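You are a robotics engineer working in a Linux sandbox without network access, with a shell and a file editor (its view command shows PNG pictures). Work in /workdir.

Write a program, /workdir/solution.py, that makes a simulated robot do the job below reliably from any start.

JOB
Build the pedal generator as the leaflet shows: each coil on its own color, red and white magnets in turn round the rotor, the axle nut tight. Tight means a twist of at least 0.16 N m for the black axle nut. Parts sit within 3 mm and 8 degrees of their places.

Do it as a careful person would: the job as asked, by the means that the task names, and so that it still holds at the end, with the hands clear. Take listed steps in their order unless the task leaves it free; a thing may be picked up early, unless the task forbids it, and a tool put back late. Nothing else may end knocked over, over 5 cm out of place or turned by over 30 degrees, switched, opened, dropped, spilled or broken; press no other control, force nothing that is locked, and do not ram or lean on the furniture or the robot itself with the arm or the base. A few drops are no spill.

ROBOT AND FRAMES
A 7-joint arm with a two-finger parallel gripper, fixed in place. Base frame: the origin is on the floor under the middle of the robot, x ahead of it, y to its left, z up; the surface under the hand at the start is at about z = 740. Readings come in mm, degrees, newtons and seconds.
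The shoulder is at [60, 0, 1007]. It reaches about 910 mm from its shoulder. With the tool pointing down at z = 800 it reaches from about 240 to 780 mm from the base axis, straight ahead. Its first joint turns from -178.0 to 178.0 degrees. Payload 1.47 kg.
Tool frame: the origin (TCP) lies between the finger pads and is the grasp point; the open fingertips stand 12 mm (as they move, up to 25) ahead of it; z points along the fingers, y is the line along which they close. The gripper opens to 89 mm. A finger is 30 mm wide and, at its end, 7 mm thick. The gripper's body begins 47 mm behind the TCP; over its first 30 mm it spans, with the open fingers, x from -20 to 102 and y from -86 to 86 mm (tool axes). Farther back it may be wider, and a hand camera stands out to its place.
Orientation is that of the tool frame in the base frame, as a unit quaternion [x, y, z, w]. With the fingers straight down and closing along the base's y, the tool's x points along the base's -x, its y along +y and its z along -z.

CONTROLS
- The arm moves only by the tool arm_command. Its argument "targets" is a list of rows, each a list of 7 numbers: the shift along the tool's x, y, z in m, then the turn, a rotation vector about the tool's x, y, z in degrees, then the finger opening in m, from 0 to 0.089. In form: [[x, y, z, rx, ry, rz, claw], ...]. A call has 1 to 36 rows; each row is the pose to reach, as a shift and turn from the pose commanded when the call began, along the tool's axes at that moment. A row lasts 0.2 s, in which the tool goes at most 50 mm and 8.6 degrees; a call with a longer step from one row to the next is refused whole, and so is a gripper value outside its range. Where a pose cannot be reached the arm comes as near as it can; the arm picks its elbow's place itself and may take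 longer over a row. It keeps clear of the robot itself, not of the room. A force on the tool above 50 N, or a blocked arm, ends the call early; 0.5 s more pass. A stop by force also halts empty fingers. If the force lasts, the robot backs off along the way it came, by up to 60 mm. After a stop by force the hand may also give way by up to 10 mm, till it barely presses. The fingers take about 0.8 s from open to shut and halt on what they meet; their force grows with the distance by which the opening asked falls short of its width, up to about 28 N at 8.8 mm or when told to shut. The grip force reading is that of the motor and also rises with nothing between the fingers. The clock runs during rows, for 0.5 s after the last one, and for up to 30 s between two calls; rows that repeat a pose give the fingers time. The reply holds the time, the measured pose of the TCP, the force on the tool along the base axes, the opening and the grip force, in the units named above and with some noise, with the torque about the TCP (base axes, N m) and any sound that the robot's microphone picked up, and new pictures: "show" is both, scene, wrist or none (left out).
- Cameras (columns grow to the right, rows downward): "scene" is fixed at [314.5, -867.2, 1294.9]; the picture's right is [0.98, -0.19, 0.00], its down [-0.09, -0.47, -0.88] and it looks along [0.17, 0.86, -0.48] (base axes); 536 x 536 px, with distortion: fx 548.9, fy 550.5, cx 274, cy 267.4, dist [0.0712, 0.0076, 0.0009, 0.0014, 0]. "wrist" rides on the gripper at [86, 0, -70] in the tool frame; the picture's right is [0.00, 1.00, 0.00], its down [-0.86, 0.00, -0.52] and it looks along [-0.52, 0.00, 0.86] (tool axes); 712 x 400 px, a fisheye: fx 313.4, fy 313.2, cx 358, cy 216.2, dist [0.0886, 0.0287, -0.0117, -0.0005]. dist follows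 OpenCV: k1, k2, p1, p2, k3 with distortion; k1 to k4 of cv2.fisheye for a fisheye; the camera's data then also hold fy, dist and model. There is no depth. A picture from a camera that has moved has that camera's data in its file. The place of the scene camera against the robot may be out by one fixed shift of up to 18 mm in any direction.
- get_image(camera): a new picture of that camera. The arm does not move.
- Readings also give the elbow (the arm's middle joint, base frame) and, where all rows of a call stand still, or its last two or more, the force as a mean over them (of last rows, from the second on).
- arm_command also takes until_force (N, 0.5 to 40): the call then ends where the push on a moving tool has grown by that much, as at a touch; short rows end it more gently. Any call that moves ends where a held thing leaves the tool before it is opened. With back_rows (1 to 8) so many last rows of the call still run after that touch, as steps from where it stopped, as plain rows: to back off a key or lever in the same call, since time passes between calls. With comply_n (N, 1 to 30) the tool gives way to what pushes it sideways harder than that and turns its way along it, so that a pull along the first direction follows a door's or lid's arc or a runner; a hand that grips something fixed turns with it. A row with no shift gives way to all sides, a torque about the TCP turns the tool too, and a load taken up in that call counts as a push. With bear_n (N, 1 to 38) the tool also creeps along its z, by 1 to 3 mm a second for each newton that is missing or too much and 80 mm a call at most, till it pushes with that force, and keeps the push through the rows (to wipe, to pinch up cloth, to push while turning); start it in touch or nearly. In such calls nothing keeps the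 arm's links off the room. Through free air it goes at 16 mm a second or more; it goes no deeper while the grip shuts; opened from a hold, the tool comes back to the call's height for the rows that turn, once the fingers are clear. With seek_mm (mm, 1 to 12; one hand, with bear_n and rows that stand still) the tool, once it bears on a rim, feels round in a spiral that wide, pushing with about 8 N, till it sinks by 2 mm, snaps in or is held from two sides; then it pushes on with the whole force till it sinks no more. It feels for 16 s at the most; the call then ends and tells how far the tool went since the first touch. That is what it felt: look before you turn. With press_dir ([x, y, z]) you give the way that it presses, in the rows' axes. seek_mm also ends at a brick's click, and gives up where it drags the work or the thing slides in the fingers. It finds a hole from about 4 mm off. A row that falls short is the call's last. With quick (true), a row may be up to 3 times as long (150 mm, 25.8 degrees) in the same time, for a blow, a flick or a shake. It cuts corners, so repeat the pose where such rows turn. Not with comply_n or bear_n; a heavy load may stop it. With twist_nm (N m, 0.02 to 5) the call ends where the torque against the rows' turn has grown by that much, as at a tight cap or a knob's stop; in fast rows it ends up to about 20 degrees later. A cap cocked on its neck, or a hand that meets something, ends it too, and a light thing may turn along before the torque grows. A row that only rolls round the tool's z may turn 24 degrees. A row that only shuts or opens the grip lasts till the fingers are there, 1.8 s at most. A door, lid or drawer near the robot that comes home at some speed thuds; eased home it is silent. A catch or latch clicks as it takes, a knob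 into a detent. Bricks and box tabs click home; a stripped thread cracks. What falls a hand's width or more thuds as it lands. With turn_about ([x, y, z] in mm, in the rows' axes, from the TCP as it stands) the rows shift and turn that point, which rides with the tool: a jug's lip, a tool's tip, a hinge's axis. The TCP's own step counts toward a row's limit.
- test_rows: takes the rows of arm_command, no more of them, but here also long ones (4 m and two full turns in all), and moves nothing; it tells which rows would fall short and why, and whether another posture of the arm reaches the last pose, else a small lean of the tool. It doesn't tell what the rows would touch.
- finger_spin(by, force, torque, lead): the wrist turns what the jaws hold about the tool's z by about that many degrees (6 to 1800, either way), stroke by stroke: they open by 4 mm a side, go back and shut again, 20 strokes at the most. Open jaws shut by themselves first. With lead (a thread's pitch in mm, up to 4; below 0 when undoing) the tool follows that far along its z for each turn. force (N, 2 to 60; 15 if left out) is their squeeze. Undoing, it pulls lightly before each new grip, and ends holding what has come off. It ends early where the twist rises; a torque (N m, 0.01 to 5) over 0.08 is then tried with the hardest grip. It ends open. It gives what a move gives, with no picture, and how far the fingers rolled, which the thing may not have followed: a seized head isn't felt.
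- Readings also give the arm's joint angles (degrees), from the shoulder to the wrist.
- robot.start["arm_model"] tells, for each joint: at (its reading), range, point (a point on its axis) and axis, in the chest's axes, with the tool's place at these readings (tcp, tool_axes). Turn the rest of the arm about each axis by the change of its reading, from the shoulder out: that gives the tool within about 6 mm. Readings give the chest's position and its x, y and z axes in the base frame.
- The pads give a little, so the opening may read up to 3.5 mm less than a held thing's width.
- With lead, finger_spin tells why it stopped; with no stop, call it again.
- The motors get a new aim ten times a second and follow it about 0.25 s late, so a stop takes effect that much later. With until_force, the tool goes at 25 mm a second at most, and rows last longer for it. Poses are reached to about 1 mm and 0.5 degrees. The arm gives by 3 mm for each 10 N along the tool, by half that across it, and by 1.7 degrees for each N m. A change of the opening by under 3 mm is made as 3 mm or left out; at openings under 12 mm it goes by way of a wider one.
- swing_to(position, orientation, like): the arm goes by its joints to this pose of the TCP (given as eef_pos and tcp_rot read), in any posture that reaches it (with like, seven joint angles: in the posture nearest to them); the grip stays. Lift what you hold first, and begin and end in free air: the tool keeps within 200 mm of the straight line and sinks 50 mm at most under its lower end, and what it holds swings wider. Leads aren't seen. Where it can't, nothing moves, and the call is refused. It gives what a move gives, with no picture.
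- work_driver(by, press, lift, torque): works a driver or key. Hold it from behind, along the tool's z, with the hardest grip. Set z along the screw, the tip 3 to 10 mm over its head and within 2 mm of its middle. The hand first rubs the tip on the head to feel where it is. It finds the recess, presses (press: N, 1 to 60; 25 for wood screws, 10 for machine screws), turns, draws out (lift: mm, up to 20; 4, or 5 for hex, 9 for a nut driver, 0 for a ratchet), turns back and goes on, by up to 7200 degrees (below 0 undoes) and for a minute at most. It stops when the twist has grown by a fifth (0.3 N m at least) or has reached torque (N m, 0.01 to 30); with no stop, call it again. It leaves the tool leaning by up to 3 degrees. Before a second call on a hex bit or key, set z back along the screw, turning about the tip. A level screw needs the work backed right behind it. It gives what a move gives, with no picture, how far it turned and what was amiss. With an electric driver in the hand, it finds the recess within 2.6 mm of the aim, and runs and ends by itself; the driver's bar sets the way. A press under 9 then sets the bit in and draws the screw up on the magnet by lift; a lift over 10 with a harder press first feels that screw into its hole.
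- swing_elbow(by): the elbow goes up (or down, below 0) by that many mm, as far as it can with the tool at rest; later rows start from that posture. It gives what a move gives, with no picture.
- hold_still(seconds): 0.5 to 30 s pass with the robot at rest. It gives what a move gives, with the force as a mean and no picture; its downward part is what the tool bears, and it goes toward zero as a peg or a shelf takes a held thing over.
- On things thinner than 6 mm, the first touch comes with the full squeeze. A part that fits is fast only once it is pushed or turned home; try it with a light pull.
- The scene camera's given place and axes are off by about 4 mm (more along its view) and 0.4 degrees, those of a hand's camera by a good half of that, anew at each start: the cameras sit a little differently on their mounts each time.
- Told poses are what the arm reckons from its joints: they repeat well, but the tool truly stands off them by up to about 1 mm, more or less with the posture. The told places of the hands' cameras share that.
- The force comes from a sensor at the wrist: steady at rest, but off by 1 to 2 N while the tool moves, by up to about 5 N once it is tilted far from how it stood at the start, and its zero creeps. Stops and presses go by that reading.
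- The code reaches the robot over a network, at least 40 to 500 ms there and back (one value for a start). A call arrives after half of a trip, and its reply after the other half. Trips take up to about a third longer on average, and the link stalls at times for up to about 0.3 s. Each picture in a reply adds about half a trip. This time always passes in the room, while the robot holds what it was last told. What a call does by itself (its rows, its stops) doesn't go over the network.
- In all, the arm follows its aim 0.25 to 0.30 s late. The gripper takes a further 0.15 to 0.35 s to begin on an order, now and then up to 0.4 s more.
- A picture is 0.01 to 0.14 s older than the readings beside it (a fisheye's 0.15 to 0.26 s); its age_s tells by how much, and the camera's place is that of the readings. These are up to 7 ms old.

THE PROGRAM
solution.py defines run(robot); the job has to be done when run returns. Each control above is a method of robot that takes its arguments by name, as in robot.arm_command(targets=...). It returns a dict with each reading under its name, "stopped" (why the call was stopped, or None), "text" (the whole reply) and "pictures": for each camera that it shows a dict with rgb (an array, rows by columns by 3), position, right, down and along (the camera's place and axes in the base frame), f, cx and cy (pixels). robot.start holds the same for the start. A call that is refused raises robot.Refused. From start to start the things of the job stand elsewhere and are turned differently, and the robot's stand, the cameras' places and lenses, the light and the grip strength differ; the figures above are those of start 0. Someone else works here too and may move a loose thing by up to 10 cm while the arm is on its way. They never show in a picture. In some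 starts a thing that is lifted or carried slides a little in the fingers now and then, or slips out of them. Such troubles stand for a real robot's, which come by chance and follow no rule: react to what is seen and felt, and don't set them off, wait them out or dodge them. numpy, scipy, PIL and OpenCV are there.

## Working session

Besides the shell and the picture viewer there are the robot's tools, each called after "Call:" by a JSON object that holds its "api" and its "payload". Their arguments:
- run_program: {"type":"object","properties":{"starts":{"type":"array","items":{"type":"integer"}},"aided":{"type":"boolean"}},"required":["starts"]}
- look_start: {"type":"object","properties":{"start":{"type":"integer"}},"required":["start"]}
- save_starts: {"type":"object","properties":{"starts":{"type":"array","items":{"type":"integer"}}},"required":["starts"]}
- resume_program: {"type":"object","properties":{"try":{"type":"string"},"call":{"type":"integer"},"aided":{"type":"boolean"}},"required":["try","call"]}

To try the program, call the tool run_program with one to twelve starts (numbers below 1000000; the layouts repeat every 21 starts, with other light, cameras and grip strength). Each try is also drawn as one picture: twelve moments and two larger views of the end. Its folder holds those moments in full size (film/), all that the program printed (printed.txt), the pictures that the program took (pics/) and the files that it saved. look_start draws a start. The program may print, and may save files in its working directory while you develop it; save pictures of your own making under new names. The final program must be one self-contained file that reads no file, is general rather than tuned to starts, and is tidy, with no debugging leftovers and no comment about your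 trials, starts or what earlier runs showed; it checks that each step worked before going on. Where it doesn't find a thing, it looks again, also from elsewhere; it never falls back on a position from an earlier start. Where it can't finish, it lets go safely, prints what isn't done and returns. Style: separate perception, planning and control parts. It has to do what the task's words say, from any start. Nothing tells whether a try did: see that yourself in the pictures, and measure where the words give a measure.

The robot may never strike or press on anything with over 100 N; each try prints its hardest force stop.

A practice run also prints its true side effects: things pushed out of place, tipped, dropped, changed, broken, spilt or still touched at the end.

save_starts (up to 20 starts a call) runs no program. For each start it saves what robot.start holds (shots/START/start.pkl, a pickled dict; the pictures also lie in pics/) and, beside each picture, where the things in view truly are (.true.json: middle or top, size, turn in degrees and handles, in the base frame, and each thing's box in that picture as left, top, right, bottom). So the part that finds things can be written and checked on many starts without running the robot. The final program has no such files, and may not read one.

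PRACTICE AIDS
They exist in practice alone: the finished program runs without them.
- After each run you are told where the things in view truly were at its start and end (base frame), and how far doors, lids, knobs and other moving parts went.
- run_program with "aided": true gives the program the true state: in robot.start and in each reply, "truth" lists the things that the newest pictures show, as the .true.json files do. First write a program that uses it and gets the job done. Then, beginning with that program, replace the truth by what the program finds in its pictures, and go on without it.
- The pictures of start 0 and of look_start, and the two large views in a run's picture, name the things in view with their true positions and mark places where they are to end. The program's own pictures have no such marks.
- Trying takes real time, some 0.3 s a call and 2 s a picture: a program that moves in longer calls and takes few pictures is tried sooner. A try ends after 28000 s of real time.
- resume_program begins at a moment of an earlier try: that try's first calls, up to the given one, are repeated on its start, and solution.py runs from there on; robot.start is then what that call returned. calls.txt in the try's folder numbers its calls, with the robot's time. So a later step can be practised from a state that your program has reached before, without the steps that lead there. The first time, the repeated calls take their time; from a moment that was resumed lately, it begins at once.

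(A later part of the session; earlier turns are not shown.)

```bash
cd /workdir/dev; cat job.py
```

```text
# Where the camera goes to see the table: ahead of and beside the stator, its height, its bearing and the hand's lean.
SURVEY = [(-110, 70, 260, 145, -5), (-150, 240, 290, 115, 24), (90, 320, 290, 70, 22), (100, 90, 280, 25, 12),
          (-90, 0, 280, 0, 15), (60, -70, 270, -25, 28), (90, -320, 290, -70, 22), (-150, -240, 290, -115, 24),
          (-110, -70, 260, -145, -5)]
PITCH, TIGHT = 1.25, 0.16
PATIENCE = 1800             # seconds, after which a step that keeps failing is given up
FORCES = {NUT: 6, COVER: 10, PULLEY: 10}    # the push at which a part counts as stuck, where it is less than 15 N


class Builder:
    """Builds the generator step by step, and looks whether each step has worked."""

    def __init__(self, robot):
        self.scene = Scene()
        self.arm = Arm(robot, self.scene)
        self.planner = Planner(self.arm.kinematics, self.scene)
        self.shoulder = self.arm.kinematics.shoulder
        self.held = self.grip = self.first_grip = None
        self.tight = False
        self.lead = None    # where a part that has gone was last known, and the first view since

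    @property
    def held_at(self):
        """The pose of the part in the fingers."""
        return self.arm.pose @ invert(self.grip.tool)

    # Moving

    def move(self, poses, claw=None, look=False, **options):
        """Runs through the poses; tells whether the arm stopped at a touch that was asked for."""
        stopped = self.arm.follow(poses, claw, look, **options)
        note("  move", stopped, difference(self.arm.pose, poses[-1]) * (1, 1, 1, 57, 57, 57), self.arm.reading["joint angles"]) if not options and (stopped or np.abs(difference(self.arm.pose, poses[-1]) * (1, 1, 1, 57, 57, 57)).max() > 2.5) else 0
        if self.held and self.arm.opening < self.grip.width - 5:
            name, self.held, self.lead = self.held.kind.name, None, (self.arm.pose[:3, 3], len(self.scene.views))
            raise Trouble(f"the {name} has slipped out of the fingers")
        if stopped and not options:
            raise Trouble("the arm has met something")
        return bool(stopped)

    def hover(self, tool, opening):
        """The pose above this one from which the hand and its load can travel."""
        load = [carry(invert(self.grip.tool), self.held.kind.shape.edges[::5, 0])] if self.held else []
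        return raised(tool, opening, TRAVEL_FLOOR, UP if self.held else way_out(tool), load), load

    def go_over(self, goal, claw=None, look=False):
        """Rises and goes over everything to the goal."""
        arm = self.arm
        top, load = self.hover(arm.aim, arm.opening)
        poses = [top] if top[2, 3] > arm.aim[2, 3] + 1 else []
        if poses and claw:
            self.move([poses.pop()])
        self.move(poses + self.planner.route((*poses, arm.aim)[0], goal, arm.roll_to(goal), arm.opening, load), claw, look)

    def unwind(self, goal):
        """Takes the hand high up near the base, and there the arm into the plain posture with the wrist as the goal needs it."""
        heading = azimuth(self.arm.aim[:3, 3] - self.shoulder)
        rest = shift(*self.shoulder[:2], TRAVEL_FLOOR + 150) @ turn("z", heading) @ shift(420)
        bearing = wrap(azimuth(self.arm.aim[:, 0]) - heading)
        self.go_over(rest @ hand_axes(bearing))
        for one in (-self.arm.kinematics.solve(goal)[0][0, 6], bearing, 0):
            if self.arm.swing(rest @ hand_axes(np.clip(one, -140, 140))):
                break

    def travel(self, goal, claw=None, slack=np.inf):
        """Goes to the goal and takes a view there. The arm is unwound if it is wound up beyond the slack or falls short."""
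        for again in (False, True):
            if again or self.arm.wound_up > slack:
                self.unwind(goal)
            self.go_over(goal, claw, look=True)
            if self.arm.is_at(goal):
                break
        return self.arm.view()

    # Looking

    def look_from(self, camera):
        """Takes a view with the camera as near to this pose as the arm can bring it."""
        tool = camera @ frame(-CAMERA_SEAT)
        outward = unit((tool[:3, 3] - self.shoulder) * (1, 1, 0))
        tools = [frame(outward * step) @ tool for step in sorted(range(-300, 200, 20), key=abs)]
        for one, reached in zip(tools, self.arm.kinematics.solve(tools)[1]):
            if reached and hand_clear(one, WIDE, self.scene.fixtures):
                return self.travel(one, None if self.held else WIDE)
        return self.scene.views[-1]

    def look_at(self, spot, bearing, close=False):
        stance = shift(80, 0, 235) @ hand_axes(0) if close else shift(0, 0, 290) @ hand_axes(0, 15)
        return self.look_from(shift(*spot[:2], TABLE) @ turn("z", azimuth(spot - self.shoulder) + bearing) @ stance)

    def look_around(self, centre, skew=0.0):
        side = -np.sign(self.arm.reading["joint angles"][6])
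        centre = shift(*centre[:2], TABLE) @ turn("z", azimuth(centre - self.shoulder) + skew)
        for ahead, beside, height, bearing, lean in SURVEY:
            self.look_from(centre @ shift(ahead, side * beside, height) @ hand_axes(side * bearing, lean))

    def sight_stator(self, spots):
        """The stator's pose from the last view, or else from a view of one of these spots."""
        for spot in (None, *spots):
            view = self.scene.views[-1] if spot is None else self.look_at(spot, 20)
            pose = self.scene.sight_stator(view, *WORKSPACE)
            if pose is not None:
                return pose
        raise Trouble("the stator is nowhere to be seen")

    def survey(self):
        scene = self.scene
        self.arm.view()
        centre = self.sight_stator([turn("z", bearing)[:3, 0] * 620 for bearing in (-10, -45, 25, -75)])[:3, 3]
        for skew in (0, 20, -20):
            self.look_around(centre, skew)
            if scene.stator or scene.calibrate(centre):
                scene.map_table()
                scene.find_parts(scene.views[-len(SURVEY):], *WORKSPACE)
                if not scene.missing():
                    break
        if not scene.stator:
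            raise Trouble("the stator is nowhere to be seen")

    def track(self, seat, view, blockers=(), thorough=False):
        """Brings the generator's pose up to date; if it has been moved, looks for it anew and says so."""
        scene = self.scene
        if scene.track(view, seat.base is ROTOR, blockers, thorough):
            return True
        centre = scene.stator.centre
        self.look_at(centre, -30)
        pose = levelled(self.sight_stator([centre + (*step, 0) for step in regular_polygon(3, 80)]))
        scene.displace(scene.stator, spun_towards(pose, scene.stator.pose, STATOR.symmetry))
        scene.track(scene.views[-1], seat.base is ROTOR, thorough=True)
        return False

    def search(self, seat):
        """Looks for a missing part where it was last known, and then all over the table; tells if it sits in its seat."""
        scene, kind, base, fallen = self.scene, seat.kind, self.scene.base(seat.base), {}
        (spot, first), self.lead = self.lead or (scene.stator.centre, len(scene.views)), None
        on_generator = np.linalg.norm((spot - scene.stator.centre)[:2]) < 150
        spot, side = scene.stator.centre if on_generator else spot, -np.sign(self.arm.wrist_roll) or 1
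        views = [self.look_at(spot, side * bearing, close=True) for bearing in (110, 0, -110)]
        if on_generator:
            scene.track(views[1], seat.base is ROTOR, thorough=True)
            if (kind is not NUT or self.tight) and scene.seated(kind, base, base.pose @ seat.pose, views):
                return True
        scene.find_parts(scene.views[first:], spot - 250, spot + 250, SURE)
        if kind in scene.missing():
            shaft = (base.pose @ seat.pose)[:3, 3] + np.outer(np.arange(0, seat.entry + 8, 12), UP)
            fallen[kind] = scene.fallen(kind, views, spot, shaft if on_generator else ())
            scene.adopt(kind, fallen[kind], views, SURE)
        if kind in scene.missing():
            self.look_around(scene.stator.centre, wrap(7.0 * len(scene.views), 50))
            scene.find_parts(scene.views[first:], *WORKSPACE, LIKELY, fallen)
        return False

    def fit_in_hand(self, view):
        """Takes the held part's pose in the fingers from a view."""
        kind, tool = self.held.kind, self.arm.pose
        before = tool @ invert(self.first_grip.tool)
        blockers = self.scene.blockers(None, before[:3, 3])
        self.held.pose = held_pose(kind, before, view, blockers)
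        note("  in hand", difference(invert(tool) @ self.held.pose, invert(self.grip.tool)) * (1, 1, 1, 57, 57, 57), "%.2f %.2f" % agreement(view, kind, self.held.pose, blockers))
        self.grip = Grip(invert(self.held.pose) @ tool, self.grip.width)
        if np.linalg.norm(difference(self.held.pose, before)[:3]) > 3:
            self.first_grip = self.grip

    # Handling

    def miss(self, part, why):
        """Gives up what is known of a loose part, so that it is sought anew."""
        self.scene.parts.remove(part)
        self.scene.misses.append(part)
        self.lead = part.centre, len(self.scene.views)
        return Trouble(why)

    def pick(self, seat):
        scene, arm = self.scene, self.arm
        parts = sorted(scene.loose(seat.kind), key=lambda one: -one.since)
        if not parts:
            raise Trouble(f"no {seat.kind.name} is found")
        parts = [one for one in parts if one.astray] or parts
        part, transfer = self.planner.fetch(parts, seat)
        if not transfer:
            raise self.miss(parts[0], f"there is no way to take the {seat.kind.name}")
        for _ in range(3):
            view = self.travel(self.hover(transfer.pick, transfer.gap)[0], transfer.gap + 10, slack=70)
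            if not scene.refit(part, view):
                raise self.miss(part, f"the {part.kind.name} isn't where it was")
            _, transfer = self.planner.fetch([part], seat)
            if not transfer:
                raise Trouble(f"the {part.kind.name} can't be taken as it lies")
            if np.degrees(np.linalg.norm(difference(transfer.pick, arm.pose)[3:])) < 40:
                break
        else:
            self.travel(self.hover(transfer.pick, transfer.gap)[0])
        pick, width = transfer.pick, transfer.grip.width
        self.move([self.hover(pick, transfer.gap)[0], frame(way_out(pick) * 18) @ pick], transfer.gap)
        part.since = len(scene.views)
        if self.move([pick], until_force=8) and np.linalg.norm(difference(arm.pose, pick)[:3]) > 2.5:
            self.planner.failures.append(pick)
            raise self.miss(part, f"the fingers have met something on their way to the {part.kind.name}")
        note("  at pick", difference(arm.pose, pick) * (1, 1, 1, 57, 57, 57), arm.reading["joint angles"])
        self.move([arm.aim] * 2, 0)
        note("  grip", arm.opening, arm.reading["gripper_force"], arm.reading["wrist_force"], arm.reading["ft_torque"], "straight", transfer.grip.straight)
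        if abs(arm.opening - width) > 3.5:
            self.move([arm.aim] * 2, transfer.gap)
            raise self.miss(part, f"the fingers have not closed on the {part.kind.name} as they should")
        pose = pick @ invert(transfer.grip.tool)
        pose = pose if part.kind.small else spun_towards(pose, part.pose)
        scene.parts.remove(part)
        self.held = part
        self.grip = self.first_grip = Grip(invert(pose) @ arm.pose, width)

    def let_go(self, slack):
        """Opens the fingers, rises clear and takes a view."""
        part, self.held, arm = self.held, None, self.arm
        part.pose, part.since = self.held_at, len(self.scene.views)
        self.move([arm.aim] * 2, self.grip.width + slack)
        self.move([self.hover(arm.aim, arm.opening)[0]], look=True)
        return part, arm.view()

    def put_aside(self):
        """Sets the held part down on a spare spot of the table."""
        choices = list(self.planner.spare_goals(self.held))
        choices += [(frame(UP * 4) @ goals, costs) for goals, costs in choices]
        for seen in (False, True):
            tool = self.planner.place(self.grip, choices, self.arm.wrist_roll)
            if tool is None:
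                raise Trouble(f"there is no way to set the {self.held.kind.name} down")
            if not seen:
                choices.insert(0, (np.array([tool @ invert(self.grip.tool)]), [0]))
                self.fit_in_hand(self.travel(self.hover(tool, self.grip.width)[0]))
        top = self.hover(tool, self.grip.width)[0]
        self.move(self.planner.route(self.arm.aim, top, self.arm.roll_to(top), self.grip.width) + [frame(UP * 12) @ tool])
        self.move([frame(UP * height) @ tool for height in (4, 2, 0, -2, -4)], until_force=3)
        note("  set down", bool(self.arm.reading["stopped"]), difference(self.arm.pose, tool)[:3])
        self.scene.parts.append(self.let_go(10)[0])

    def goal(self, seat, view, thorough=False):
        """The pose at which the held part is to be let go, from a view of it and of its seat."""
        self.held.pose = self.held_at
        if not self.track(seat, view, self.held.solids, thorough):
            raise Trouble("the stator isn't where it was")
        goal = frame(UP * seat.drop) @ self.scene.base(seat.base).pose @ seat.pose
        return spun_towards(goal, self.held.pose, seat.symmetry)

    def feel_for_wall(self, dipped, slid):
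        """Slides the held part from the one pose towards the other till it bears there; gives how far off that pose it is."""
        way = unit((slid - dipped)[:3, 3])
        for reach in (8, 2.5, 2.5):
            start = frame(difference(self.held_at, dipped)[:3] * (1, 1, 0)) @ dipped @ self.grip.tool
            self.move([frame(way * step) @ start for step in np.arange(0, reach, 0.8)], until_force=5)
            note("  wall", bool(self.arm.reading["stopped"]), difference(self.held_at, slid)[:3], self.arm.reading["wrist_force"])
            if np.linalg.norm(difference(self.arm.pose, start)[:2]) < 0.4:
                break
        return frame(difference(self.held_at, slid)[:3] * (1, 1, 0))

    def lead_in(self, way, entry):
        """Dips the held part in at the entry; gives the poses that take it upright into the hole."""
        self.move([entry @ way.pose(0, -4) @ self.grip.tool])
        self.move([entry @ way.pose(0, dip) @ self.grip.tool for dip in np.arange(-2, 7 if way.by_touch else 5, 1.2)], until_force=3)
        dip = -carry(invert(entry) @ self.held_at, (*way.pivot, 0))[2]
        note("  dip %.1f" % dip, bool(self.arm.reading["stopped"]))
        stages = [(stage, dip) for stage in (0.33, 0.67, 1, 1.25, 1.5, 1.75, 2)]
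        if way.by_touch:
            entry = self.feel_for_wall(entry @ way.pose(0, dip), entry @ way.pose(1, dip)) @ entry
            stages = [(stage, dip - 0.8) for stage in (1.2, 1.4, 1.6, 1.8, 2)]
        return [entry @ way.pose(*stage) for stage in (*stages, (2, dip + 1.5), (2.5, dip + 3.5), (3, dip + 3.5))]

    def lower(self, seat, goal, attempt):
        """Brings the held part down into its seat; gives how far above the goal it has stopped."""
        entry = frame(UP * (seat.entry - seat.drop)) @ goal
        if ways := self.planner.lead_ins(seat.kind, entry, self.grip):
            *poses, middle = self.lead_in(ways[attempt % len(ways)], entry)
            poses.append(frame(UP * (goal[2, 3] - 2 - middle[2, 3])) @ middle)
        else:
            self.move([frame(UP * 3) @ entry @ self.grip.tool])
            poses = [entry if seat.kind is NUT else goal]
            poses += [] if seat.drop else [frame(UP * -3) @ poses[0]]
        self.move([pose @ self.grip.tool for pose in poses], until_force=FORCES.get(seat.kind, 15))
        note("  down", bool(self.arm.reading["stopped"]), difference(self.held_at, goal) * (1, 1, 1, 57, 57, 57), self.arm.reading["wrist_force"], self.arm.reading["ft_torque"])
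        return self.held_at[2, 3] - goal[2, 3]

    def insert(self, seat, tool):
        """Puts the held part into its seat, in a new way each time that it sticks."""
        for attempt in range(5):
            view = self.travel(self.hover(tool, self.grip.width)[0])
            self.fit_in_hand(view)
            goal = self.goal(seat, view, thorough=attempt > 0)
            above = frame(UP * (seat.entry - seat.drop + 6)) @ goal @ self.grip.tool
            look = seat.base is ROTOR or attempt > 0
            self.move([frame(UP * (self.arm.aim[2, 3] - above[2, 3])) @ above, above], look=look)
            if look:
                goal = self.goal(seat, self.arm.view())
            if self.lower(seat, goal, attempt) < (seat.entry if seat.kind is NUT else 2.5):
                return
            tool = goal @ self.grip.tool
        self.put_aside()
        raise Trouble(f"the {seat.kind.name} doesn't go into its place")

    def start_nut(self):
        """Turns the held nut onto its thread with a light push."""
        nut = self.arm.aim @ invert(self.grip.tool)
        rolls = np.arange(0, min(200, 165 - self.arm.wrist_roll), 8)
        self.move([nut @ turn("z", -roll) @ self.grip.tool for roll in (0, *rolls[1:])], bear_n=5)

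    def tighten(self):
        """Screws the nut down as long as it sinks, and tries its twist; then the hand rises and takes a view."""
        arm, part, self.held = self.arm, self.held, None
        self.move([arm.aim] * 2, self.grip.width + 10)
        centred = shift(*self.scene.stator.centre[:2], arm.pose[2, 3]) @ hand_axes(azimuth(arm.pose[:, 0]))
        note("  centre", difference(centred, arm.pose)[:3], arm.pose[2, 3])
        self.move([centred])
        for _ in range(5):
            height = arm.pose[2, 3]
            if arm.spin(PITCH, 1.6 * TIGHT):
                self.move([arm.aim] * 2, 0)
                self.tight = self.move([arm.aim @ turn("z", roll) for roll in np.arange(0.7, 20, 0.7)], twist_nm=1.25 * TIGHT)
                note("  twist", self.tight, arm.reading["ft_torque"], arm.opening)
                self.move([arm.aim] * 2, self.grip.width + 14)
            if self.tight or not centred[2, 3] - 11 < arm.pose[2, 3] < height - PITCH:
                break
        self.move([self.hover(arm.aim, arm.opening)[0]], look=True)
        return part, arm.view()

    def confirm(self, seat, part, view):
        """Checks that the part sits in its seat, and that the nut is tight."""
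        base, self.lead = self.scene.base(seat.base), (part.centre, len(self.scene.views))
        if seat.kind is NUT and not self.tight:
            raise Trouble("the nut doesn't come tight")
        in_view = self.track(seat, view, part.solids)
        if not in_view or not self.scene.seated(seat.kind, base, spun_towards(base.pose @ seat.pose, part.pose, seat.symmetry), [view]):
            raise Trouble(f"the {seat.kind.name} isn't seen in its place")
        self.lead = None

    def fit(self, seat):
        """Fetches a part and puts it into this seat."""
        for attempt in range(20):
            self.planner.round = attempt
            try:
                if not self.held:
                    if (self.lead or not self.scene.loose(seat.kind)) and self.search(seat):
                        return
                    self.pick(seat)
                    if seat.kind is NUT and self.scene.on_axle(self.held):
                        return self.confirm(seat, *self.tighten())
                roll = -100 if seat.kind is NUT else self.arm.wrist_roll
                tool = self.planner.place(self.grip, [self.planner.seat_goals(seat)], roll) if self.grip.straight else None
                if tool is None:
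                    self.put_aside()
                    continue
                self.insert(seat, tool)
                if seat.kind is not NUT:
                    return self.confirm(seat, *self.let_go(4))
                self.start_nut()
                return self.confirm(seat, *self.tighten())
            except Trouble as trouble:
                if self.arm.reading["time_s"] > PATIENCE:
                    raise
                print(f"Trying again: {trouble}.")
        raise Trouble(f"the {seat.kind.name} could not be fitted")

    def withdraw(self):
        """Sets down what is still in the hand, and takes the hand clear."""
        arm = self.arm
        if self.held:
            with suppress(Trouble):
                self.put_aside()
        if self.held:
            self.move([frame(UP * (TABLE - arm.aim[2, 3])) @ arm.aim], until_force=4)
            self.let_go(10)
        top = self.hover(arm.aim, arm.opening)[0]
        arm.follow([frame(UP * (max(top[2, 3] - arm.aim[2, 3], 0) + 60)) @ arm.aim])


def run(robot):
    builder, undone = Builder(robot), [kind.name for kind in LOOSE_KINDS]
    try:
        builder.survey()
        seats = plan_seats(builder.scene, builder.shoulder)
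        undone = [seat.kind.name for seat in seats]
        for seat in seats:
            builder.fit(seat)
            undone.pop(0)
        print("The generator is built, and its nut is tight.")
    except Exception as trouble:    # whatever has gone wrong, the hand is to let go safely
        print(f"Stopped: {trouble}. Not done: {', '.join(undone)}.")
    with suppress(Trouble, robot.Refused):
        builder.withdraw()
```

```bash
cd /workdir/dev; cat see.py; cat hook.py; cat mk.sh; cat fin.py; cat ed.py
```

```text
WORKSPACE = (-120, -900), (960, 640)
SURE, LIKELY, FAINT = 0.5, 0.33, 0.26   # agreements: a thing is found at once, for want of a better spot, or is still there
NUT_OVER = shift(z=NUT_COLLAR + NUT.height) @ turn("x", 180)    # turns the nut over and leaves its rim in place
LETTER = 0.2                # the least contrast of a magnet's letter


def stiffness(spread, axes=np.eye(3)):
    """How firmly a pose is known: spreads along and about these axes (mm, degrees), as an information matrix."""
    both = np.kron(np.eye(2), axes)
    return both @ np.diag(np.r_[spread[:3], np.radians(spread[3:])] ** -2.0) @ both.T


FLAT = stiffness((30, 30, 0.01, 0.01, 0.01, 30))
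TILTED = stiffness((30, 30, 0.1, 15, 15, 30))
SLIDING = stiffness((1, 1, 0.01, 0.01, 0.01, 0.01))
GUIDED = stiffness((0.3, 0.3, 3, 0.5, 0.5, 2))
FREE = stiffness((30, 30, 30, 5, 5, 30))


def refine(shape, pose, view, prior, reaches=(3, 3, 2, 1.5, 1.2), blockers=(), expected=None, others=(), slack=2.2):
    """Fits a pose to the edges in a view; the prior holds it near the first pose, or near expected(pose).

    Other views help to fix the turn; each of them may see the thing about `slack` pixels off."""
    first, slips = pose, np.zeros((1 + len(others), 2))
    prior = block_diag(prior, 1e6 * np.eye(2), np.eye(2 * len(others)) / slack ** 2)
    for reach in reaches:
        rows, offsets, strengths = [], [], []
        for k, one in enumerate((view, *others)):
            points, pixels, normals = one.outline(shape, pose, blockers)
            if len(points) >= 8:
                points = carry(pose, points)
                slopes = ((one.project(points + 0.1 * np.eye(3)[:, None]) - pixels) * normals).sum(-1).T * 10
                rows.append(np.hstack([slopes, np.cross(points - pose[:3, 3], slopes), np.kron(np.eye(len(slips))[k], normals)]))
                offset, strength = one.find_edges(pixels + slips[k], normals, reach)
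                offsets.append(offset)
                strengths.append(strength)
        if not rows:
            break
        rows, offsets, strengths = map(np.concatenate, (rows, offsets, strengths))
        pull, step = prior @ np.r_[difference(expected(pose) if expected else first, pose), -slips.ravel()], np.zeros(len(prior))
        for _ in range(4):
            weights = strengths ** 2 / (1 + ((offsets - rows @ step) / (reach / 3)) ** 2)
            step = np.linalg.solve(rows.T @ (rows * weights[:, None]) + prior, rows.T @ (weights * offsets) + pull)
        pose, slips = nudge(pose, step[:6]), slips + step[6:].reshape(-1, 2)
    return pose


def agreement(view, kind, pose, blockers=(), coloured=True):
    """How well the view shows this thing's edges and colour at this pose (0 to 1), and how much of it is in sight."""
    points, pixels, normals = view.outline(kind.shape, pose, blockers)
    if len(points) < 8:
        return 0.0, 0.0
    offsets, strengths = view.find_edges(pixels, normals, 1.5)
    edges = np.mean(strengths * np.exp(-(offsets / 0.9) ** 2))
    colour = view.sample(view.colours[kind.colour], view.project(carry(pose, kind.inwards(points)))).mean() if coloured else 1
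    return edges * (0.5 + min(colour, 0.5)), len(points) / len(kind.shape.visible(carry(invert(pose), view.eye))[0])


def mean_agreement(views, kind, pose, blockers=()):
    """The agreement of several views, each of which may see the thing a millimetre or two off; close ones count more."""
    scores, weights = np.array([agreement(view, kind, refine(kind.shape, pose, view, SLIDING, (3, 1.5), blockers), blockers)
                                for view in views]).T
    weights = weights * [(300 / np.linalg.norm(view.eye - pose[:3, 3])) ** 2 for view in views]
    return scores @ weights / (weights.sum() + 0.03)


def resting(kind, pose, level):
    """The pose, raised or lowered till the thing's lowest point is on this level."""
    return shift(z=level - lowest(kind, pose)) @ pose


def levelled(pose, level=TABLE):
    return shift(*pose[:2, 3], level) @ turn("z", azimuth(pose[:, 0]))


@cache
def stances(kind):
    """The ways a thing may rest on level 0 with its middle over the origin, and which of them are flat."""
    spins = np.arange(0, 360 / kind.symmetry, 15 if kind.small else 5) if kind.symmetry else [0]
    poses, flat = [], []
    for tilt in kind.tilts:
        for bearing in range(0, 180 if tilt == 90 and kind is not NUT else 360, 15 if 20 < tilt < 160 else 45 if tilt % 180 else 360):
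            for spin in spins:
                pose = turn("z", bearing) @ turn("x", tilt) @ turn("z", spin) @ shift(z=-kind.height / 2)
                poses.append(resting(kind, pose, 0))
                flat.append(tilt % 180 == 0 or (tilt == 90 and spin % 90 == 0))
    return np.array(poses), np.array(flat)


def scan(kind, poses, views, spot, radius, step):
    """Slides each pose over a grid round the spot; gives its best score and where that is."""
    grid = np.mgrid[-radius:radius + 0.1:step, -radius:radius + 0.1:step, 0:1].reshape(3, -1).T
    grid = grid[np.linalg.norm(grid, axis=1) <= radius + 0.1]
    axes, origins = poses[:, :3, :3], poses[:, :3, 3] + (*spot[:2], 0)
    total = np.zeros((len(poses), len(grid)))
    for view in views:
        which, sample = np.nonzero(kind.shape.facing(np.einsum("sji,sj->si", axes, view.eye - origins)))
        thinning = max(1, len(which) // (60 * len(poses)))
        which, edges = which[::thinning], kind.shape.edges[sample[::thinning]]
        points, ahead, inner = (view.project(np.einsum("sij,sj->si", axes[which], local) + origins[which])
                                for local in (edges[:, 0], edges[:, 0] + 0.2 * edges[:, 1], kind.inwards(edges[:, 0])))
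        direction = np.round(np.arctan2(*((ahead - points) * (1, -1)).T) * 8 / np.pi).astype(int) % 8
        height, width = view.rgb.shape[:2]
        slide = np.round(view.project(spot + grid) - view.project(spot)).astype(int) @ (1, width)
        firsts, counts = np.searchsorted(which, np.arange(len(poses))), np.bincount(which)[:, None]
        for image, pixels, plane, weight in ((view.edge_maps, points, direction, 1 / 255),
                                             (view.colours[kind.colour], inner, 0, 0.2)):
            index = np.round(pixels).astype(int) @ (1, width) + plane * height * width
            sums = [np.add.reduceat(image.take(index[:, None] + some, mode="clip"), firsts, dtype=np.int32)
                    for some in np.split(slide, range(16, len(slide), 16))]
            total += weight * np.hstack(sums) / counts
    return total.max(1), grid[total.argmax(1)] + (*spot[:2], 0)


def nearest_views(views, kind, spot, blockers=()):
    """The closest views that show most of a thing at this spot."""
    rim = spot + np.c_[regular_polygon(12, kind.radius), np.zeros(12)]
    shares = [view.shows(rim, blockers).mean() for view in views]
    ranked = sorted((np.linalg.norm(view.eye - spot) / share ** 2, k)
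                    for k, (view, share) in enumerate(zip(views, shares)) if share > 0.45)
    return [views[k] for distance, k in ranked[:3] if distance < 2.5 * ranked[0][0]]


def locate(kind, views, spot, radius, levels, blockers=(), doubt=lambda part: 0.0, hint=None):
    """The likeliest pose of a thing near the spot, and how well the views, the best one first, agree with it."""
    if not views:
        return None, 0.0
    poses, flat = stances(kind)
    level = np.r_[np.repeat(levels, flat.sum()), np.full((~flat).sum(), levels[0])]
    poses = np.concatenate([poses[flat]] * len(levels) + [poses[~flat]])
    poses[:, 2, 3] += level
    flat = np.arange(len(poses)) < flat.sum() * len(levels)
    fine = np.linalg.norm(views[0].eye - spot) < 230
    scores, places = scan(kind, poses, views[:1 if fine else 2], spot, radius, (1 if kind.small else 1.5) * (1.3 if fine else 2))
    starts = [(frame(places[k]) @ poses[k], flat[k], level[k]) for group in [flat & (level == one) for one in levels] + [~flat]
              for k in [k for k in np.argsort(-scores) if group[k]][:3]]
    if kind is NUT:
        starts += [(resting(kind, pose @ NUT_OVER, ground), is_flat, ground) for pose, is_flat, ground in starts]
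    results = []
    for start, is_flat, ground in starts + ([] if hint is None else [(hint, False, levels[0])]):
        def expected(pose):
            return resting(kind, frame(pose[:3, 3], start[:3, :3]) if is_flat else pose, ground)

        pose = refine(kind.shape, start, views[0], FLAT if is_flat else TILTED, blockers=blockers, expected=expected,
                      others=() if is_flat else views[1:])
        score = mean_agreement(views, kind, pose, blockers) - 0.025 * (not is_flat) - doubt(Part(kind, pose))
        if kind in MAGNETS:
            sides = [lettering(views, pose, normal) for normal in np.vstack([np.eye(3)[:2], -np.eye(3)[:2]])]
            score -= 0.1 * any(contrast > 1.5 * LETTER and quality > 0.6 for contrast, quality in sides)
        if kind is NUT:
            score -= 0.15 * wrong_face(views, pose)
        results.append((pose, score))
    return max(results, key=lambda result: result[1])


def triangulate(kind, pose, views, blockers):
    """The pose, moved along the first view's line of sight to where all views agree with it best, and how well they do."""
    def support(one):
        scores, shares = np.array([agreement(view, kind, one, blockers) for view in views]).T
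        return np.mean(scores * np.sqrt(shares))

    sight = Part(kind, pose).centre - views[0].eye
    poses = [frame(sight * rise / sight[2]) @ pose for rise in np.arange(-12, 22, 1.2)]
    pose = refine(kind.shape, max(poses, key=support), views[0], FREE, blockers=blockers, others=views[1:], slack=0.25)
    return pose, support(pose)


def lettering(views, pose, normal):
    """The contrast on the magnet's face with this normal in the view that shows it best, and how well that is."""
    half = np.array([11, 7, 8.5])
    patch = (np.mgrid[-1:1:9j, -1:1:9j, -1:1:9j].reshape(3, -1).T * (1 - np.abs(normal)) * (4.5, 4, 4)) + normal * half
    patch, best = carry(pose, patch + (0, 0, half[2])), (0.0, 0.0)
    for view in views:
        way = view.eye - patch.mean(0)
        quality = unit(way) @ pose[:3, :3] @ normal * 300 / np.linalg.norm(way)
        if quality > best[1] and view.shows(patch).all():
            dark, bright = np.percentile(view.sample(view.image, view.project(patch))[..., 1], (8, 92))
            best = (bright - dark) / (bright + 30), quality
    return best


def letter_up(views, pose):
    """The magnet's pose with its z out of the lettered end."""
    (top, top_seen), (bottom, bottom_seen) = lettering(views, pose, UP), lettering(views, pose, -UP)
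    right = top > LETTER if top_seen > bottom_seen else bottom < LETTER
    return pose if right else pose @ shift(z=17) @ turn("x", 180)


def wrong_face(views, pose):
    """How clearly (0 to 1) the nut's face that is seen best belies this pose: its top is plain, its underside has a collar."""
    eyes = carry(invert(pose), [view.eye for view in views]) - (0, 0, NUT.height / 2)
    best = np.argmax(np.abs(eyes[:, 2]) / (eyes * eyes).sum(1))
    view, facing = views[best], unit(eyes[best])[2]
    rings = [np.c_[regular_polygon(24, radius), np.full(24, NUT.height if facing > 0 else NUT_COLLAR)] for radius in (6.5, 8, 9.5, 11)]
    shade = view.sample(view.image, view.project(carry(pose, rings))).mean(-1)
    roughness = np.percentile(np.abs(np.diff(shade, axis=0)), 88) / (np.median(shade) + 10)
    collar = np.interp(roughness, (0.07, 0.18), (0, 1))
    return (collar if facing > 0 else 1 - collar) * np.interp(abs(facing), (0.3, 0.6), (0, 1))


def held_pose(kind, expected, view, blockers, proof):
    """The pose of a part in the fingers: about as it was taken, unless another pose fits the view better by `proof`."""
    def fit(pose):
        """How well the edges fit that run from finger to finger; those along the fingers look alike in all poses."""
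        _, pixels, normals = view.outline(kind.shape, pose, blockers)
        if len(pixels) < 8:
            return 0.0
        offsets, strengths = view.find_edges(pixels, normals, 1.5)
        return np.average(strengths * np.exp(-(offsets / 1.4) ** 2), weights=normals[:, 1] ** 2 + 1e-6)

    closing = view.told_tool[:3, 1]
    down = unit(closing * closing[2] - UP)
    axes, reaches = np.c_[np.cross(closing, down), closing, down], (5, 4, 3, 2, 1.5, 1.2)
    firm = refine(kind.shape, expected, view, stiffness((0.8, 1, 0.6, 0.5, 1.5, 1.5), axes), reaches, blockers)
    loose = stiffness((0.8, 1, 5, 0.5, 6, 1.5), axes)
    pose = max((refine(kind.shape, frame(way * down) @ expected, view, loose, reaches, blockers) for way in (0, 2.5, 5, 7.5)), key=fit)
    gain, slide = fit(pose) - fit(firm), difference(pose, expected)[:3] @ down
    note("    slide %.1f tilt %.1f gain %.2f" % (slide, np.degrees(difference(pose, expected)[3:] @ closing), gain))
    return pose if gain > proof or (gain > 0.08 and slide > 3.6) else firm


def camera_correction(sightings):
    """The change of the camera's seat on the hand with which these sightings (view, pose) of the stator agree best."""
    def misfit(unknown):
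        correction, stator = nudge(np.eye(4), unknown[:6]), shift(*unknown[6:8], TABLE) @ turn("z", unknown[8])
        errors = [difference(view.told @ correction @ invert(view.pose) @ pose, stator) / (0.7, 0.7, 0.5, 0.004, 0.004, 0.003)
                  for view, pose in sightings]
        return np.concatenate(errors + [unknown[:6] / (1.3, 1.3, 4, 0.0025, 0.0025, 0.0025)])

    last = sightings[-1][1]
    return nudge(np.eye(4), least_squares(misfit, np.r_[np.zeros(6), last[:2, 3], azimuth(last[:, 0])], loss="soft_l1", f_scale=2).x[:6])


class Floor:
    """A map of the table in cells of 2 mm, which tells how many of the views show a colour at each cell."""

    def __init__(self, views, low, high, z):
        self.low, self.views = np.array(low[:2], float), views
        x, y = np.mgrid[low[0]:high[0]:2.0, low[1]:high[1]:2.0]
        self.points = np.dstack([x, y, np.full(x.shape, z)])
        self.pixels = [view.project(self.points).astype(np.float32) for view in views]
        self.weights = [view.shows(self.points) * (400 / np.linalg.norm(self.points - view.eye, axis=-1)) ** 2 for view in views]
        self.cover = sum(self.weights)

    def share(self, colour):
        seen = sum(view.sample(view.colours[colour], pixels) * weights
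                   for view, pixels, weights in zip(self.views, self.pixels, self.weights))
        return np.float32(seen / (self.cover + 0.1))

    def outside(self, solids, margin):
        free = np.ones(self.cover.shape, bool)
        for solid in solids:
            reach = np.linalg.norm(solid.half) + margin
            first, last = np.int32(np.maximum((solid.pose[:2, 3] - self.low + [[-reach], [reach]]) / 2, 0))
            near = slice(first[0], last[0] + 1), slice(first[1], last[1] + 1)
            free[near] &= solid.distance(np.minimum(self.points[near], (np.inf, np.inf, solid.pose[2, 3]))) > margin
< truncated lines 257-404 >
..., pose, blockers)
            note("  seated", difference(pose, place) * (1, 1, 1, 57, 57, 57), "%.2f %.2f" % (score, in_sight))
            fits.append((score * (np.linalg.norm(difference(pose, place)[:3]) < 3), in_sight, azimuth(pose[:, 0])))
        scores, shares, spins = np.array(fits).T
        if scores @ shares <= LIKELY * shares.sum():
            return False
        self.parts.append(Part(kind, frame(place[:3, 3]) @ turn("z", spins[scores.argmax()]), base=base))
        return True

    def sight_stator(self, view, low, high):
        """The stator's pose as this view alone shows it, or None."""
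        kind = self.assembly(self.stator) if self.stator else STATOR
        covered = any(rotor.base for rotor in self.of_kind(ROTOR))
        floor = Floor([view], low, high, PLATE)
        for spot in floor.peaks(replace(STATOR, colour="generator"))[:3] if covered else floor.gatherings(("black", *COILS), 75):
            pose, _ = locate(STATOR, nearest_views([view], STATOR, spot), spot, 30, (TABLE,))
            if pose is not None:
                ray = (pose[:3, 3] - view.eye) / np.linalg.norm(pose[:3, 3] - view.eye)
                fits = [refine(kind.shape, frame(depth * ray) @ pose, view, FREE, (4, 3, 2, 1.5, 1.2)) for depth in (-10, -5, 0, 5, 10)]
                pose = max(fits, key=lambda fit: agreement(view, kind, fit)[0])
                score, in_sight = agreement(view, kind, pose)
                if score > SURE and in_sight > 0.4:
                    return pose

    def calibrate(self, near):
        """Finds the stator in each view, and corrects the camera's seat by the sightings that agree most."""
        sightings = [(view, self.sight_stator(view, near - 220, near + 220)) for view in self.views]
        sightings = [(view, pose) for view, pose in sightings if pose is not None]
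        if not sightings:
            return False
        groups = [[one for one in sightings if np.linalg.norm(difference(one[1], pose)[:3]) < 15] for _, pose in sightings]
        group = max(groups, key=len)
        group = [(view, spun_towards(pose, group[0][1], STATOR.symmetry)) for view, pose in group]
        self.correction = camera_correction(group)
        view, pose = sightings[-1]
        pose = view.told @ self.correction @ invert(view.pose) @ pose
        for one in self.views:
            one.remount(self.correction)
        self.stator = Part(STATOR, refine(STATOR.shape, levelled(pose), view, FLAT))
        return True

    def map_table(self):
        """Finds the boards, the cloth, the leaflet and the edge of the table in all the views."""
        floor = Floor(self.views, *WORKSPACE, BOARD - 2)
        wood, table = floor.share("wood"), floor.share("table")
        bare = cv2.morphologyEx(np.uint8(wood + table > 0.6), cv2.MORPH_OPEN, np.ones((15, 15)))
        self.table_edge = cv2.convexHull(np.float32(np.vstack(floor.blobs(bare, 15000))))
        self.boards = [box_round(points, BOARD) for points in floor.blobs(self.on_table(floor) & (wood > 0.6), 12000)]
        self.fixtures = [box_round(points, TABLE + 50) for points in floor.blobs(floor.share("teal") > 0.6, 5000)]
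        far = np.linalg.norm(floor.points[..., :2], axis=-1) > 500
        paper = cv2.morphologyEx(np.uint8(far & (floor.share("white") > 0.4)), cv2.MORPH_CLOSE, np.ones((5, 5)))
        ahead = [points for points in floor.blobs(paper, 5000) if np.ptp(points, axis=0).max() > 200]
        self.fixtures += [leaflet_solid(points, self.stator.centre) for points in ahead[:1]]

    def on_table(self, floor):
        corners = np.int32((self.table_edge[:, 0] - floor.low)[:, ::-1] / 2)
        return cv2.erode(cv2.fillConvexPoly(np.zeros(floor.cover.shape, np.uint8), corners, 1), np.ones((7, 7))) > 0

    def doubt(self, part):
        """How unlikely it is that a part rests like this, given where the boards are and where it was sought in vain."""
        misses = sum(one.kind is part.kind and np.linalg.norm(one.centre - part.centre) < 12 for one in self.misses)
        inset = -min(solid.distance_in_plan(part.centre) for solid in self.boards + self.stator.solids[:1])
        if part.astray:
            return 0.05 * misses
        if not part.flat:
            return 0.05 * misses + 0.1 * (inset > 5 or inset < -part.kind.radius - 8)
        return 0.05 * misses + 0.15 * (inset < -3 if part.bottom > BOARD - 1 else inset > 0)

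    def lying(self, kind, floor):
        """Likely poses, with their scores, of unknown parts of this kind on the table or a board."""
        known = [solid for part in (self.stator, *self.parts) for solid in part.solids]
        allowed = self.on_table(floor) & floor.outside(known, 4) & floor.outside(self.fixtures, 14)
        found = []
        for spot in floor.peaks(kind, allowed):
            if sum(score > SURE for _, score in found) >= kind.count - len(self.of_kind(kind)):
                break
            blockers = self.blockers(None, spot)
            views = nearest_views(floor.views, kind, spot, blockers)
            found.append(locate(kind, views, spot, 12 if kind.small else 18, (TABLE, BOARD), blockers, self.doubt))
        return found

    def fallen(self, kind, views, near, shaft):
        """Likely poses, with their scores, of a part that lies on another near this point, or is stuck at a spot of the shaft."""
        solids = [solid for part in (self.stator, *self.parts) if part.bottom > BOARD + 2 or not part.kind.small for solid in part.solids]
        pitch, found = 14 if kind.small else 26, []
        tiles = near + np.mgrid[-146:147:pitch, -146:147:pitch, 0:1].reshape(3, -1).T
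        tiles[:, 2] = np.max([(solid.distance_in_plan(tiles) < 0) * solid.corners()[:, 2].max() for solid in solids], 0)
        disc = np.c_[np.vstack([regular_polygon(12, kind.radius * share) for share in (0.4, 0.8)]), np.full(24, kind.height / 2)]
        for spot in (*tiles[tiles[:, 2] > TABLE], *shaft):
            for view in nearest_views(views, kind, spot + UP * kind.height / 2, solids):
                if view.sample(view.colours[kind.colour], view.project(spot + disc)).mean() > 0.25:
                    pose, score = locate(kind, [view], spot, 0.75 * pitch, spot[2:], solids)
                    if score > LIKELY:
                        pose, score = triangulate(kind, pose, sorted(views, key=lambda one: one is not view), solids)
                        found.append((pose, score - self.doubt(Part(kind, pose))))
        [note("  fallen?", Part(kind, pose).centre, "tilt %.0f score %.2f" % (Part(kind, pose).tilt, score)) for pose, score in sorted(found, key=lambda one: -one[1])[:6]]
        return found

    def adopt(self, kind, fits, views, least):
        """Adds the parts of this kind that are missing, at the best of these poses."""
        for pose, score in sorted(fits, key=lambda fit: -fit[1]):
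            if score > least and kind in self.missing():
                part = Part(kind, letter_up(views, pose) if kind in MAGNETS else pose, self.views.index(views[0]))
                rivals = [other for other in self.parts if other.base is None or other.kind is kind]
                if all(np.linalg.norm(part.centre - other.centre) > 13 for other in rivals):
                    self.parts.append(part)
                    note("  found", kind.name, part.centre, "tilt %.0f score %.2f" % (part.tilt, score))

    def find_parts(self, views, low, high, least=LIKELY, elsewhere=None):
        """Adds the missing parts that these views show on the table, unless a pose from elsewhere (by kind) is likelier."""
        floor = Floor(views, low, high, BOARD + 8)
        for kind in self.missing():
            self.adopt(kind, self.lying(kind, floor) + (elsewhere or {}).get(kind, []), views, least)

    def refit(self, part, view):
        """Takes a loose part's pose from a new view; tells whether it is still about where it was."""
        views, blockers = self.views[part.since:], self.blockers(part, part.centre)
        others = nearest_views([one for one in views if one is not view], part.kind, part.centre, blockers)
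        levels = [part.bottom] if part.astray else (TABLE, BOARD)
        pose, _ = locate(part.kind, [view] + others[:2], part.centre, 6, levels, blockers, self.doubt, None if part.flat else part.pose)
        score, in_sight = agreement(view, part.kind, pose, blockers)
        note("refit", part.kind.name, Part(part.kind, pose).centre - part.centre, "tilt %.0f>%.0f score %.2f %.2f" % (part.tilt, Part(part.kind, pose).tilt, score, in_sight))
        if score > FAINT:
            part.pose = letter_up(views, pose) if part.kind in MAGNETS else pose
        return score > FAINT

    def ring_colours(self):
        """The colour of the ring round each post."""
        def vote(post, colour):
            ring = carry(self.stator.pose, np.c_[post + regular_polygon(16, 16), np.full(16, PLATE - TABLE)])
            return sum(view.sample(view.colours[colour], view.project(ring)) @ view.shows(ring).astype(float) for view in views)

        views = [view for view in self.views if agreement(view, STATOR, self.stator.pose)[0] > LIKELY]
        return [max(COILS, key=lambda colour: vote(post, colour)) for post in POSTS]
# ---- dev harness
import pickle, time, traceback, os
np.set_printoptions(suppress=True, precision=2, linewidth=200)
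class Spy:
    def __init__(self, robot): self.r, self.start, self.n, self.t, self.truths = robot, robot.start, 0, 0, {}
    def __getattr__(self, name):
        if name == 'Refused': return self.r.Refused
        def call(**k):
            r = getattr(self.r, name)(**k); self.n += 1; self.t = r.get('time_s', getattr(self, 't', 0))
            if r.get('stopped') and r['stopped'][15:45] not in SEEN: SEEN.add(r['stopped'][15:45]); note('STOP:', r['stopped'])
            if r.get('pictures') and r.get('truth'): self.truths[self.n] = r['truth']
            return r
        return call
SPY = None; SEEN = set()
LOG = []
def note(*a):
    line = ' '.join(map(str, ['%d %.0f' % (getattr(SPY, 'n', 0), getattr(SPY, 't', 0)), *[np.round(x, 2) if isinstance(x, np.ndarray) or (isinstance(x, list) and x and isinstance(x[0], float)) else x for x in a]]))
    LOG.append(line)
    if os.environ.get('V'): _print(line)
_print = print
def print(*a, **k):
    if SPY is not None: note('!!', *a); _print(LOG[-1][:200])
    else: _print(*a, **k)
KINDS = {k.name: k for k in (STATOR, *LOOSE_KINDS)}
def snap(b):
    sc = b.scene; P = lambda p: p and (p.kind.name, p.pose.copy(), p.since, p.base and p.base.kind.name)
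    return dict(n=SPY.n if SPY else 0, stator=P(sc.stator), parts=[P(p) for p in sc.parts], held=P(b.held), grip=b.grip and (b.grip.tool, b.grip.width, b.grip.cost), solids=[[(s.pose, s.half) for s in l] for l in (sc.boards, sc.fixtures)],
                edge=sc.table_edge, corr=sc.correction, nviews=len(sc.views), claw=b.arm.claw)
def restore(b, s, pics):
    sc = b.scene; P = lambda p: p and Part(KINDS[p[0]], *p[1:])
    sc.stator, sc.parts, b.held, b.grip = P(s['stator']), [P(p) for p in s['parts']], P(s['held']), s.get('grip') and Grip(*s['grip'])
    for p in sc.parts:
        if p.base is True: p.base = 'stator' if p.kind in (*COILS.values(), SLEEVE, ROTOR) else 'rotor'
        p.base = (sc.stator if p.base == 'stator' else sc.of_kind(ROTOR)[0]) if p.base else None
    sc.boards, sc.fixtures = [[Solid(*x) for x in l] for l in s['solids']]; sc.table_edge, sc.correction, b.arm.claw = s['edge'], s['corr'], s['claw']
    sc.views = []; b.first_grip = b.grip
    for p in pics[:s['nviews']]: sc.add(View(*p))
_init = View.__init__
def _keep(self, *a): self.raw = a; _init(self, *a)
View.__init__ = _keep
_fih = Builder.fit_in_hand
HANDS = []
def _fih2(self, view):
    before = self.arm.pose @ invert(self.grip.tool); _fih(self, view); T = self.arm.reading.get('truth'); true = None
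    if T and self.held:
        c = self.held.centre; t = min(T, key=lambda t: np.linalg.norm(np.array(t['centre']) - c)); true = (np.array(t['centre']), t.get('tilt'))
        R = self.arm.pose[:3, :3]; note('    truth-before', (true[0] - Part(self.held.kind, before).centre) @ R, 'truth-fit', (true[0] - c) @ R, t['name'], t.get('tilt'), '%.0f' % self.held.tilt)
    if self.held: HANDS.append((len(self.scene.views) - 1, self.held.kind.name, before, self.held.pose.copy(), true))
Builder.fit_in_hand = _fih2
def dev_run(robot, body, resume=None):
    global SPY
    SPY = Spy(robot); snaps = {}; L = None
    if resume:
        L = pickle.load(open(resume[0], 'rb')); SPY.start = dict(L['start'], **{k: v for k, v in robot.start.items() if k != 'arm_model'})
    b = Builder(SPY)
    if resume: restore(b, L['snaps'][resume[1]], L['pics']); SPY.n = L['snaps'][resume[1]]['n']; b.extra = L['extra']
    def mark(tag): snaps[tag] = snap(b); note('==', tag)
    try: body(b, mark)
    except Exception: print('CRASH'); LOG.append(traceback.format_exc()); _print(traceback.format_exc(limit=-3))
    open('notes.txt', 'w').write('\n'.join(LOG) + '\n')
    pickle.dump(dict(start={k: v for k, v in SPY.start.items() if k != 'pictures'}, snaps=snaps, pics=[v.raw for v in b.scene.views], hands=HANDS, truths=SPY.truths, extra=getattr(b, 'extra', None)), open('log.pkl', 'wb'))
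#!/bin/bash
cd /workdir/dev; for f in geo shp cat vw see arm plan ctl job hook $1; do cat $f.py; echo; echo; done > ../solution.py; python3 -c "exec(open('/workdir/solution.py').read())"
import re
HEAD='''"""Builds the pedal generator: coils, sleeve, rotor, magnets, cover, pulley, bearing and axle nut, in the leaflet's order.

Perception fits edge models of the parts to pictures of the wrist camera. Planning chooses grips, spare spots and
routes that are clear and within reach. Control moves the arm, feels its way into the seats and checks each step.
Lengths are in mm and angles in degrees unless noted; poses are 4 x 4 matrices in the base frame.
"""
'''
def title(t): return '# ' + '=' * 118 + '\n# ' + t + '\n# ' + '=' * 118 + '\n\n'
def text(f): return ''.join(l for l in open(f'/workdir/dev/{f}.py') if not re.match(r'\s*\[?note\(', l)).strip() + '\n'
geo = text('geo'); imports, geo = geo.split('\nUP = ', 1)
out = HEAD + imports + '\n' + title('Geometry') + 'UP = ' + geo + '\n\n' + text('shp')
for t, files in (("The parts of the generator", ['cat']), ('Perception', ['vw', 'see']), ('Planning', ['arm', 'plan']), ('Control', ['ctl', 'job'])):
    out += '\n\n' + title(t) + '\n\n'.join(map(text, files))
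assert 'note(' not in out
open('/workdir/dev/final.py', 'w').write(out); exec(out); print(len(out.splitlines()), 'lines; longest', max(map(len, out.splitlines())))
def sub(f, *pairs):
    s=open('/workdir/dev/'+f).read()
    for a,b in pairs:
        assert s.count(a)==1,(f,a,s.count(a))
        s=s.replace(a,b)
    open('/workdir/dev/'+f,'w').write(s)
def between(f,a,b,new):
    s=open('/workdir/dev/'+f).read(); assert s.count(a)==1,(a,s.count(a)); i=s.index(a); j=s.index(b,i+1) if b else len(s)
    open('/workdir/dev/'+f,'w').write(s[:i]+new+s[j:])
```

```bash
cd /workdir/dev; for f in geo shp cat vw see arm plan ctl job; do echo == $f; diff ../dev_bak6/$f.py $f.py; done; cat ctl.py
```

```text
== geo
== shp
== cat
== vw
29d28
<         self.image = cv2.GaussianBlur(self.rgb.astype(np.float32), (0, 0), 0.7)
36a36,44
> 
>     def compact(self):
>         """Frees the images that are derived from the picture; they are made anew when needed."""
>         for name in ("image", "colours", "edge_maps"):
>             vars(self).pop(name, None)
> 
>     @cached_property
>     def image(self):
>         return cv2.GaussianBlur(self.rgb.astype(np.float32), (0, 0), 0.7)
== see
109c109,111
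<             total += weight * np.add.reduceat(image.take(index[:, None] + slide, mode="clip"), firsts, dtype=np.int32) / counts
---
>             sums = [np.add.reduceat(image.take(index[:, None] + some, mode="clip"), firsts, dtype=np.int32)
>                     for some in np.split(slide, range(16, len(slide), 16))]
>             total += weight * np.hstack(sums) / counts
199,200c201,210
< def held_pose(kind, expected, view, blockers):
<     """The pose of a part in the fingers: about as it was taken, unless the view shows that it has slid down."""
---
> def held_pose(kind, expected, view, blockers, proof):
>     """The pose of a part in the fingers: about as it was taken, unless another pose fits the view better by `proof`."""
>     def fit(pose):
>         """How well the edges fit that run from finger to finger; those along the fingers look alike in all poses."""
>         _, pixels, normals = view.outline(kind.shape, pose, blockers)
>         if len(pixels) < 8:
>             return 0.0
>         offsets, strengths = view.find_edges(pixels, normals, 1.5)
>         return np.average(strengths * np.exp(-(offsets / 1.4) ** 2), weights=normals[:, 1] ** 2 + 1e-6)
> 
206,209c216,217
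<     slid = [refine(kind.shape, frame(way * down) @ expected, view, loose, reaches, blockers) for way in (0, 2.5, 5, 7.5)]
<     fits = [(agreement(view, kind, pose, blockers, False)[0], pose) for pose in slid]
<     score, pose = max(fits, key=lambda fit: fit[0])
<     gain, slide = score - agreement(view, kind, firm, blockers, False)[0], difference(pose, expected)[:3] @ down
---
>     pose = max((refine(kind.shape, frame(way * down) @ expected, view, loose, reaches, blockers) for way in (0, 2.5, 5, 7.5)), key=fit)
>     gain, slide = fit(pose) - fit(firm), difference(pose, expected)[:3] @ down
211c219
<     return pose if gain > 0.15 or (gain > 0 and slide > 3.6) else firm
---
>     return pose if gain > proof or (gain > 0.08 and slide > 3.6) else firm
309a318,319
>         for old in self.views[:-2]:
>             old.compact()
== arm
== plan
== ctl
== job
class Trouble(Exception):
    """A step didn't go as planned."""


class Arm:
    """Moves the tool through poses in the base frame, and keeps the last readings."""

    def __init__(self, robot, scene):
        self.robot, self.scene, self.reading = robot, scene, robot.start
        self.kinematics = Kinematics(robot.start)
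        self.claw, self.aim = WIDE, self.pose

    @property
    def pose(self):
        return frame(self.reading["eef_pos"], Rotation.from_quat(self.reading["tcp_rot"]).as_matrix())

    @property
    def opening(self):
        return self.reading["gripper_width"]

    @property
    def wrist_roll(self):
        return self.reading["joint angles"][6]

    @property
    def wound_up(self):
        """By how much the first joint is off its angle in the plain posture; the robot lets it wander as the wrist rolls."""
        return abs(self.reading["joint angles"][0] - self.kinematics.solve(self.pose)[0][0, 0])

    def is_at(self, goal):
        miss = difference(self.pose, goal)
        return np.linalg.norm(miss[:3]) < 10 and np.degrees(np.linalg.norm(miss[3:])) < 6 and abs(self.reading["joint angles"][0]) < 165

    def roll_to(self, goal):
        """About how far the tool has to roll on its way to the goal so that the last joint stays within its range."""
        now, then = self.kinematics.solve([self.pose, goal])[0]
        return then[6] - (self.wrist_roll + wrap(now[6] - self.wrist_roll)) - wrap(then[0] - now[0])

    def follow(self, poses, claw=None, look=False, **options):
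        """Runs through the poses; gives why the arm stopped early, if it did."""
        self.claw = self.claw if claw is None else float(np.clip(claw, 0, WIDE))
        steps = [self.aim]
        for pose in poses:
            steps += [pose] if within_row(steps[-1], pose) else glide(steps[-1], pose)
        steps = steps[1:] + [steps[-1]] * (2 if look else 0)
        while steps:
            batch, steps = steps[:36], steps[36:]
            rows = [difference(invert(self.aim) @ pose, np.eye(4)) for pose in batch]
            rows = [[*row[:3] / 1000, *np.degrees(row[3:]), self.claw / 1000] for row in rows]
            self.reading = self.robot.arm_command(targets=np.array(rows).tolist(), show="wrist" if look and not steps else "none", **options)
            self.track(batch[-1], options)
            if self.reading["stopped"]:
                return self.reading["stopped"]
            if steps:
                steps = glide(self.aim, batch[-1])[:-1] + steps if not within_row(self.aim, steps[0]) else steps

    def track(self, goal, options):
        """Keeps up with the pose that the robot takes as commanded, from which the next rows count."""
        if self.reading["stopped"] and "until_force" in options:
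            way = unit(goal[:3, 3] - self.aim[:3, 3])
            goal = frame(way * (way @ difference(self.pose, goal)[:3])) @ goal
        miss = difference(self.pose, goal)
        close = np.linalg.norm(miss[:3]) < 2 and np.degrees(np.linalg.norm(miss[3:])) < 0.8 and set(options) <= {"until_force"}
        self.aim = nudge(goal, 0.15 * miss) if close else self.pose

    def swing(self, goal):
        """Goes to the goal by the joints, into the plain posture; tells whether the robot has allowed that."""
        try:
            self.reading = self.robot.swing_to(position=goal[:3, 3].tolist(), orientation=Rotation.from_matrix(goal[:3, :3]).as_quat().tolist(),
                                               like=self.kinematics.solve(goal)[0][0].tolist())
        except self.robot.Refused:
            note("  swing refused", traceback.format_exc()[-200:])
            return False
        self.aim = self.pose
        note("  swing", self.reading["joint angles"], self.reading["stopped"])
        return True

    def spin(self, pitch, torque):
        """Screws down what is between the fingers for a while; tells whether it has come to a stop."""
        self.reading = self.robot.finger_spin(by=1800, force=15, torque=torque, lead=pitch)
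        self.aim, self.claw = self.pose, self.opening
        note("  spin", self.pose[:3, 3], self.reading["text"].split("fingers rolled")[-1].replace("\n", " "))
        return bool(self.reading["stopped"])

    def view(self):
        view = View(self.reading["pictures"]["wrist"], self.pose, self.opening)
        self.scene.add(view)
        return view
```

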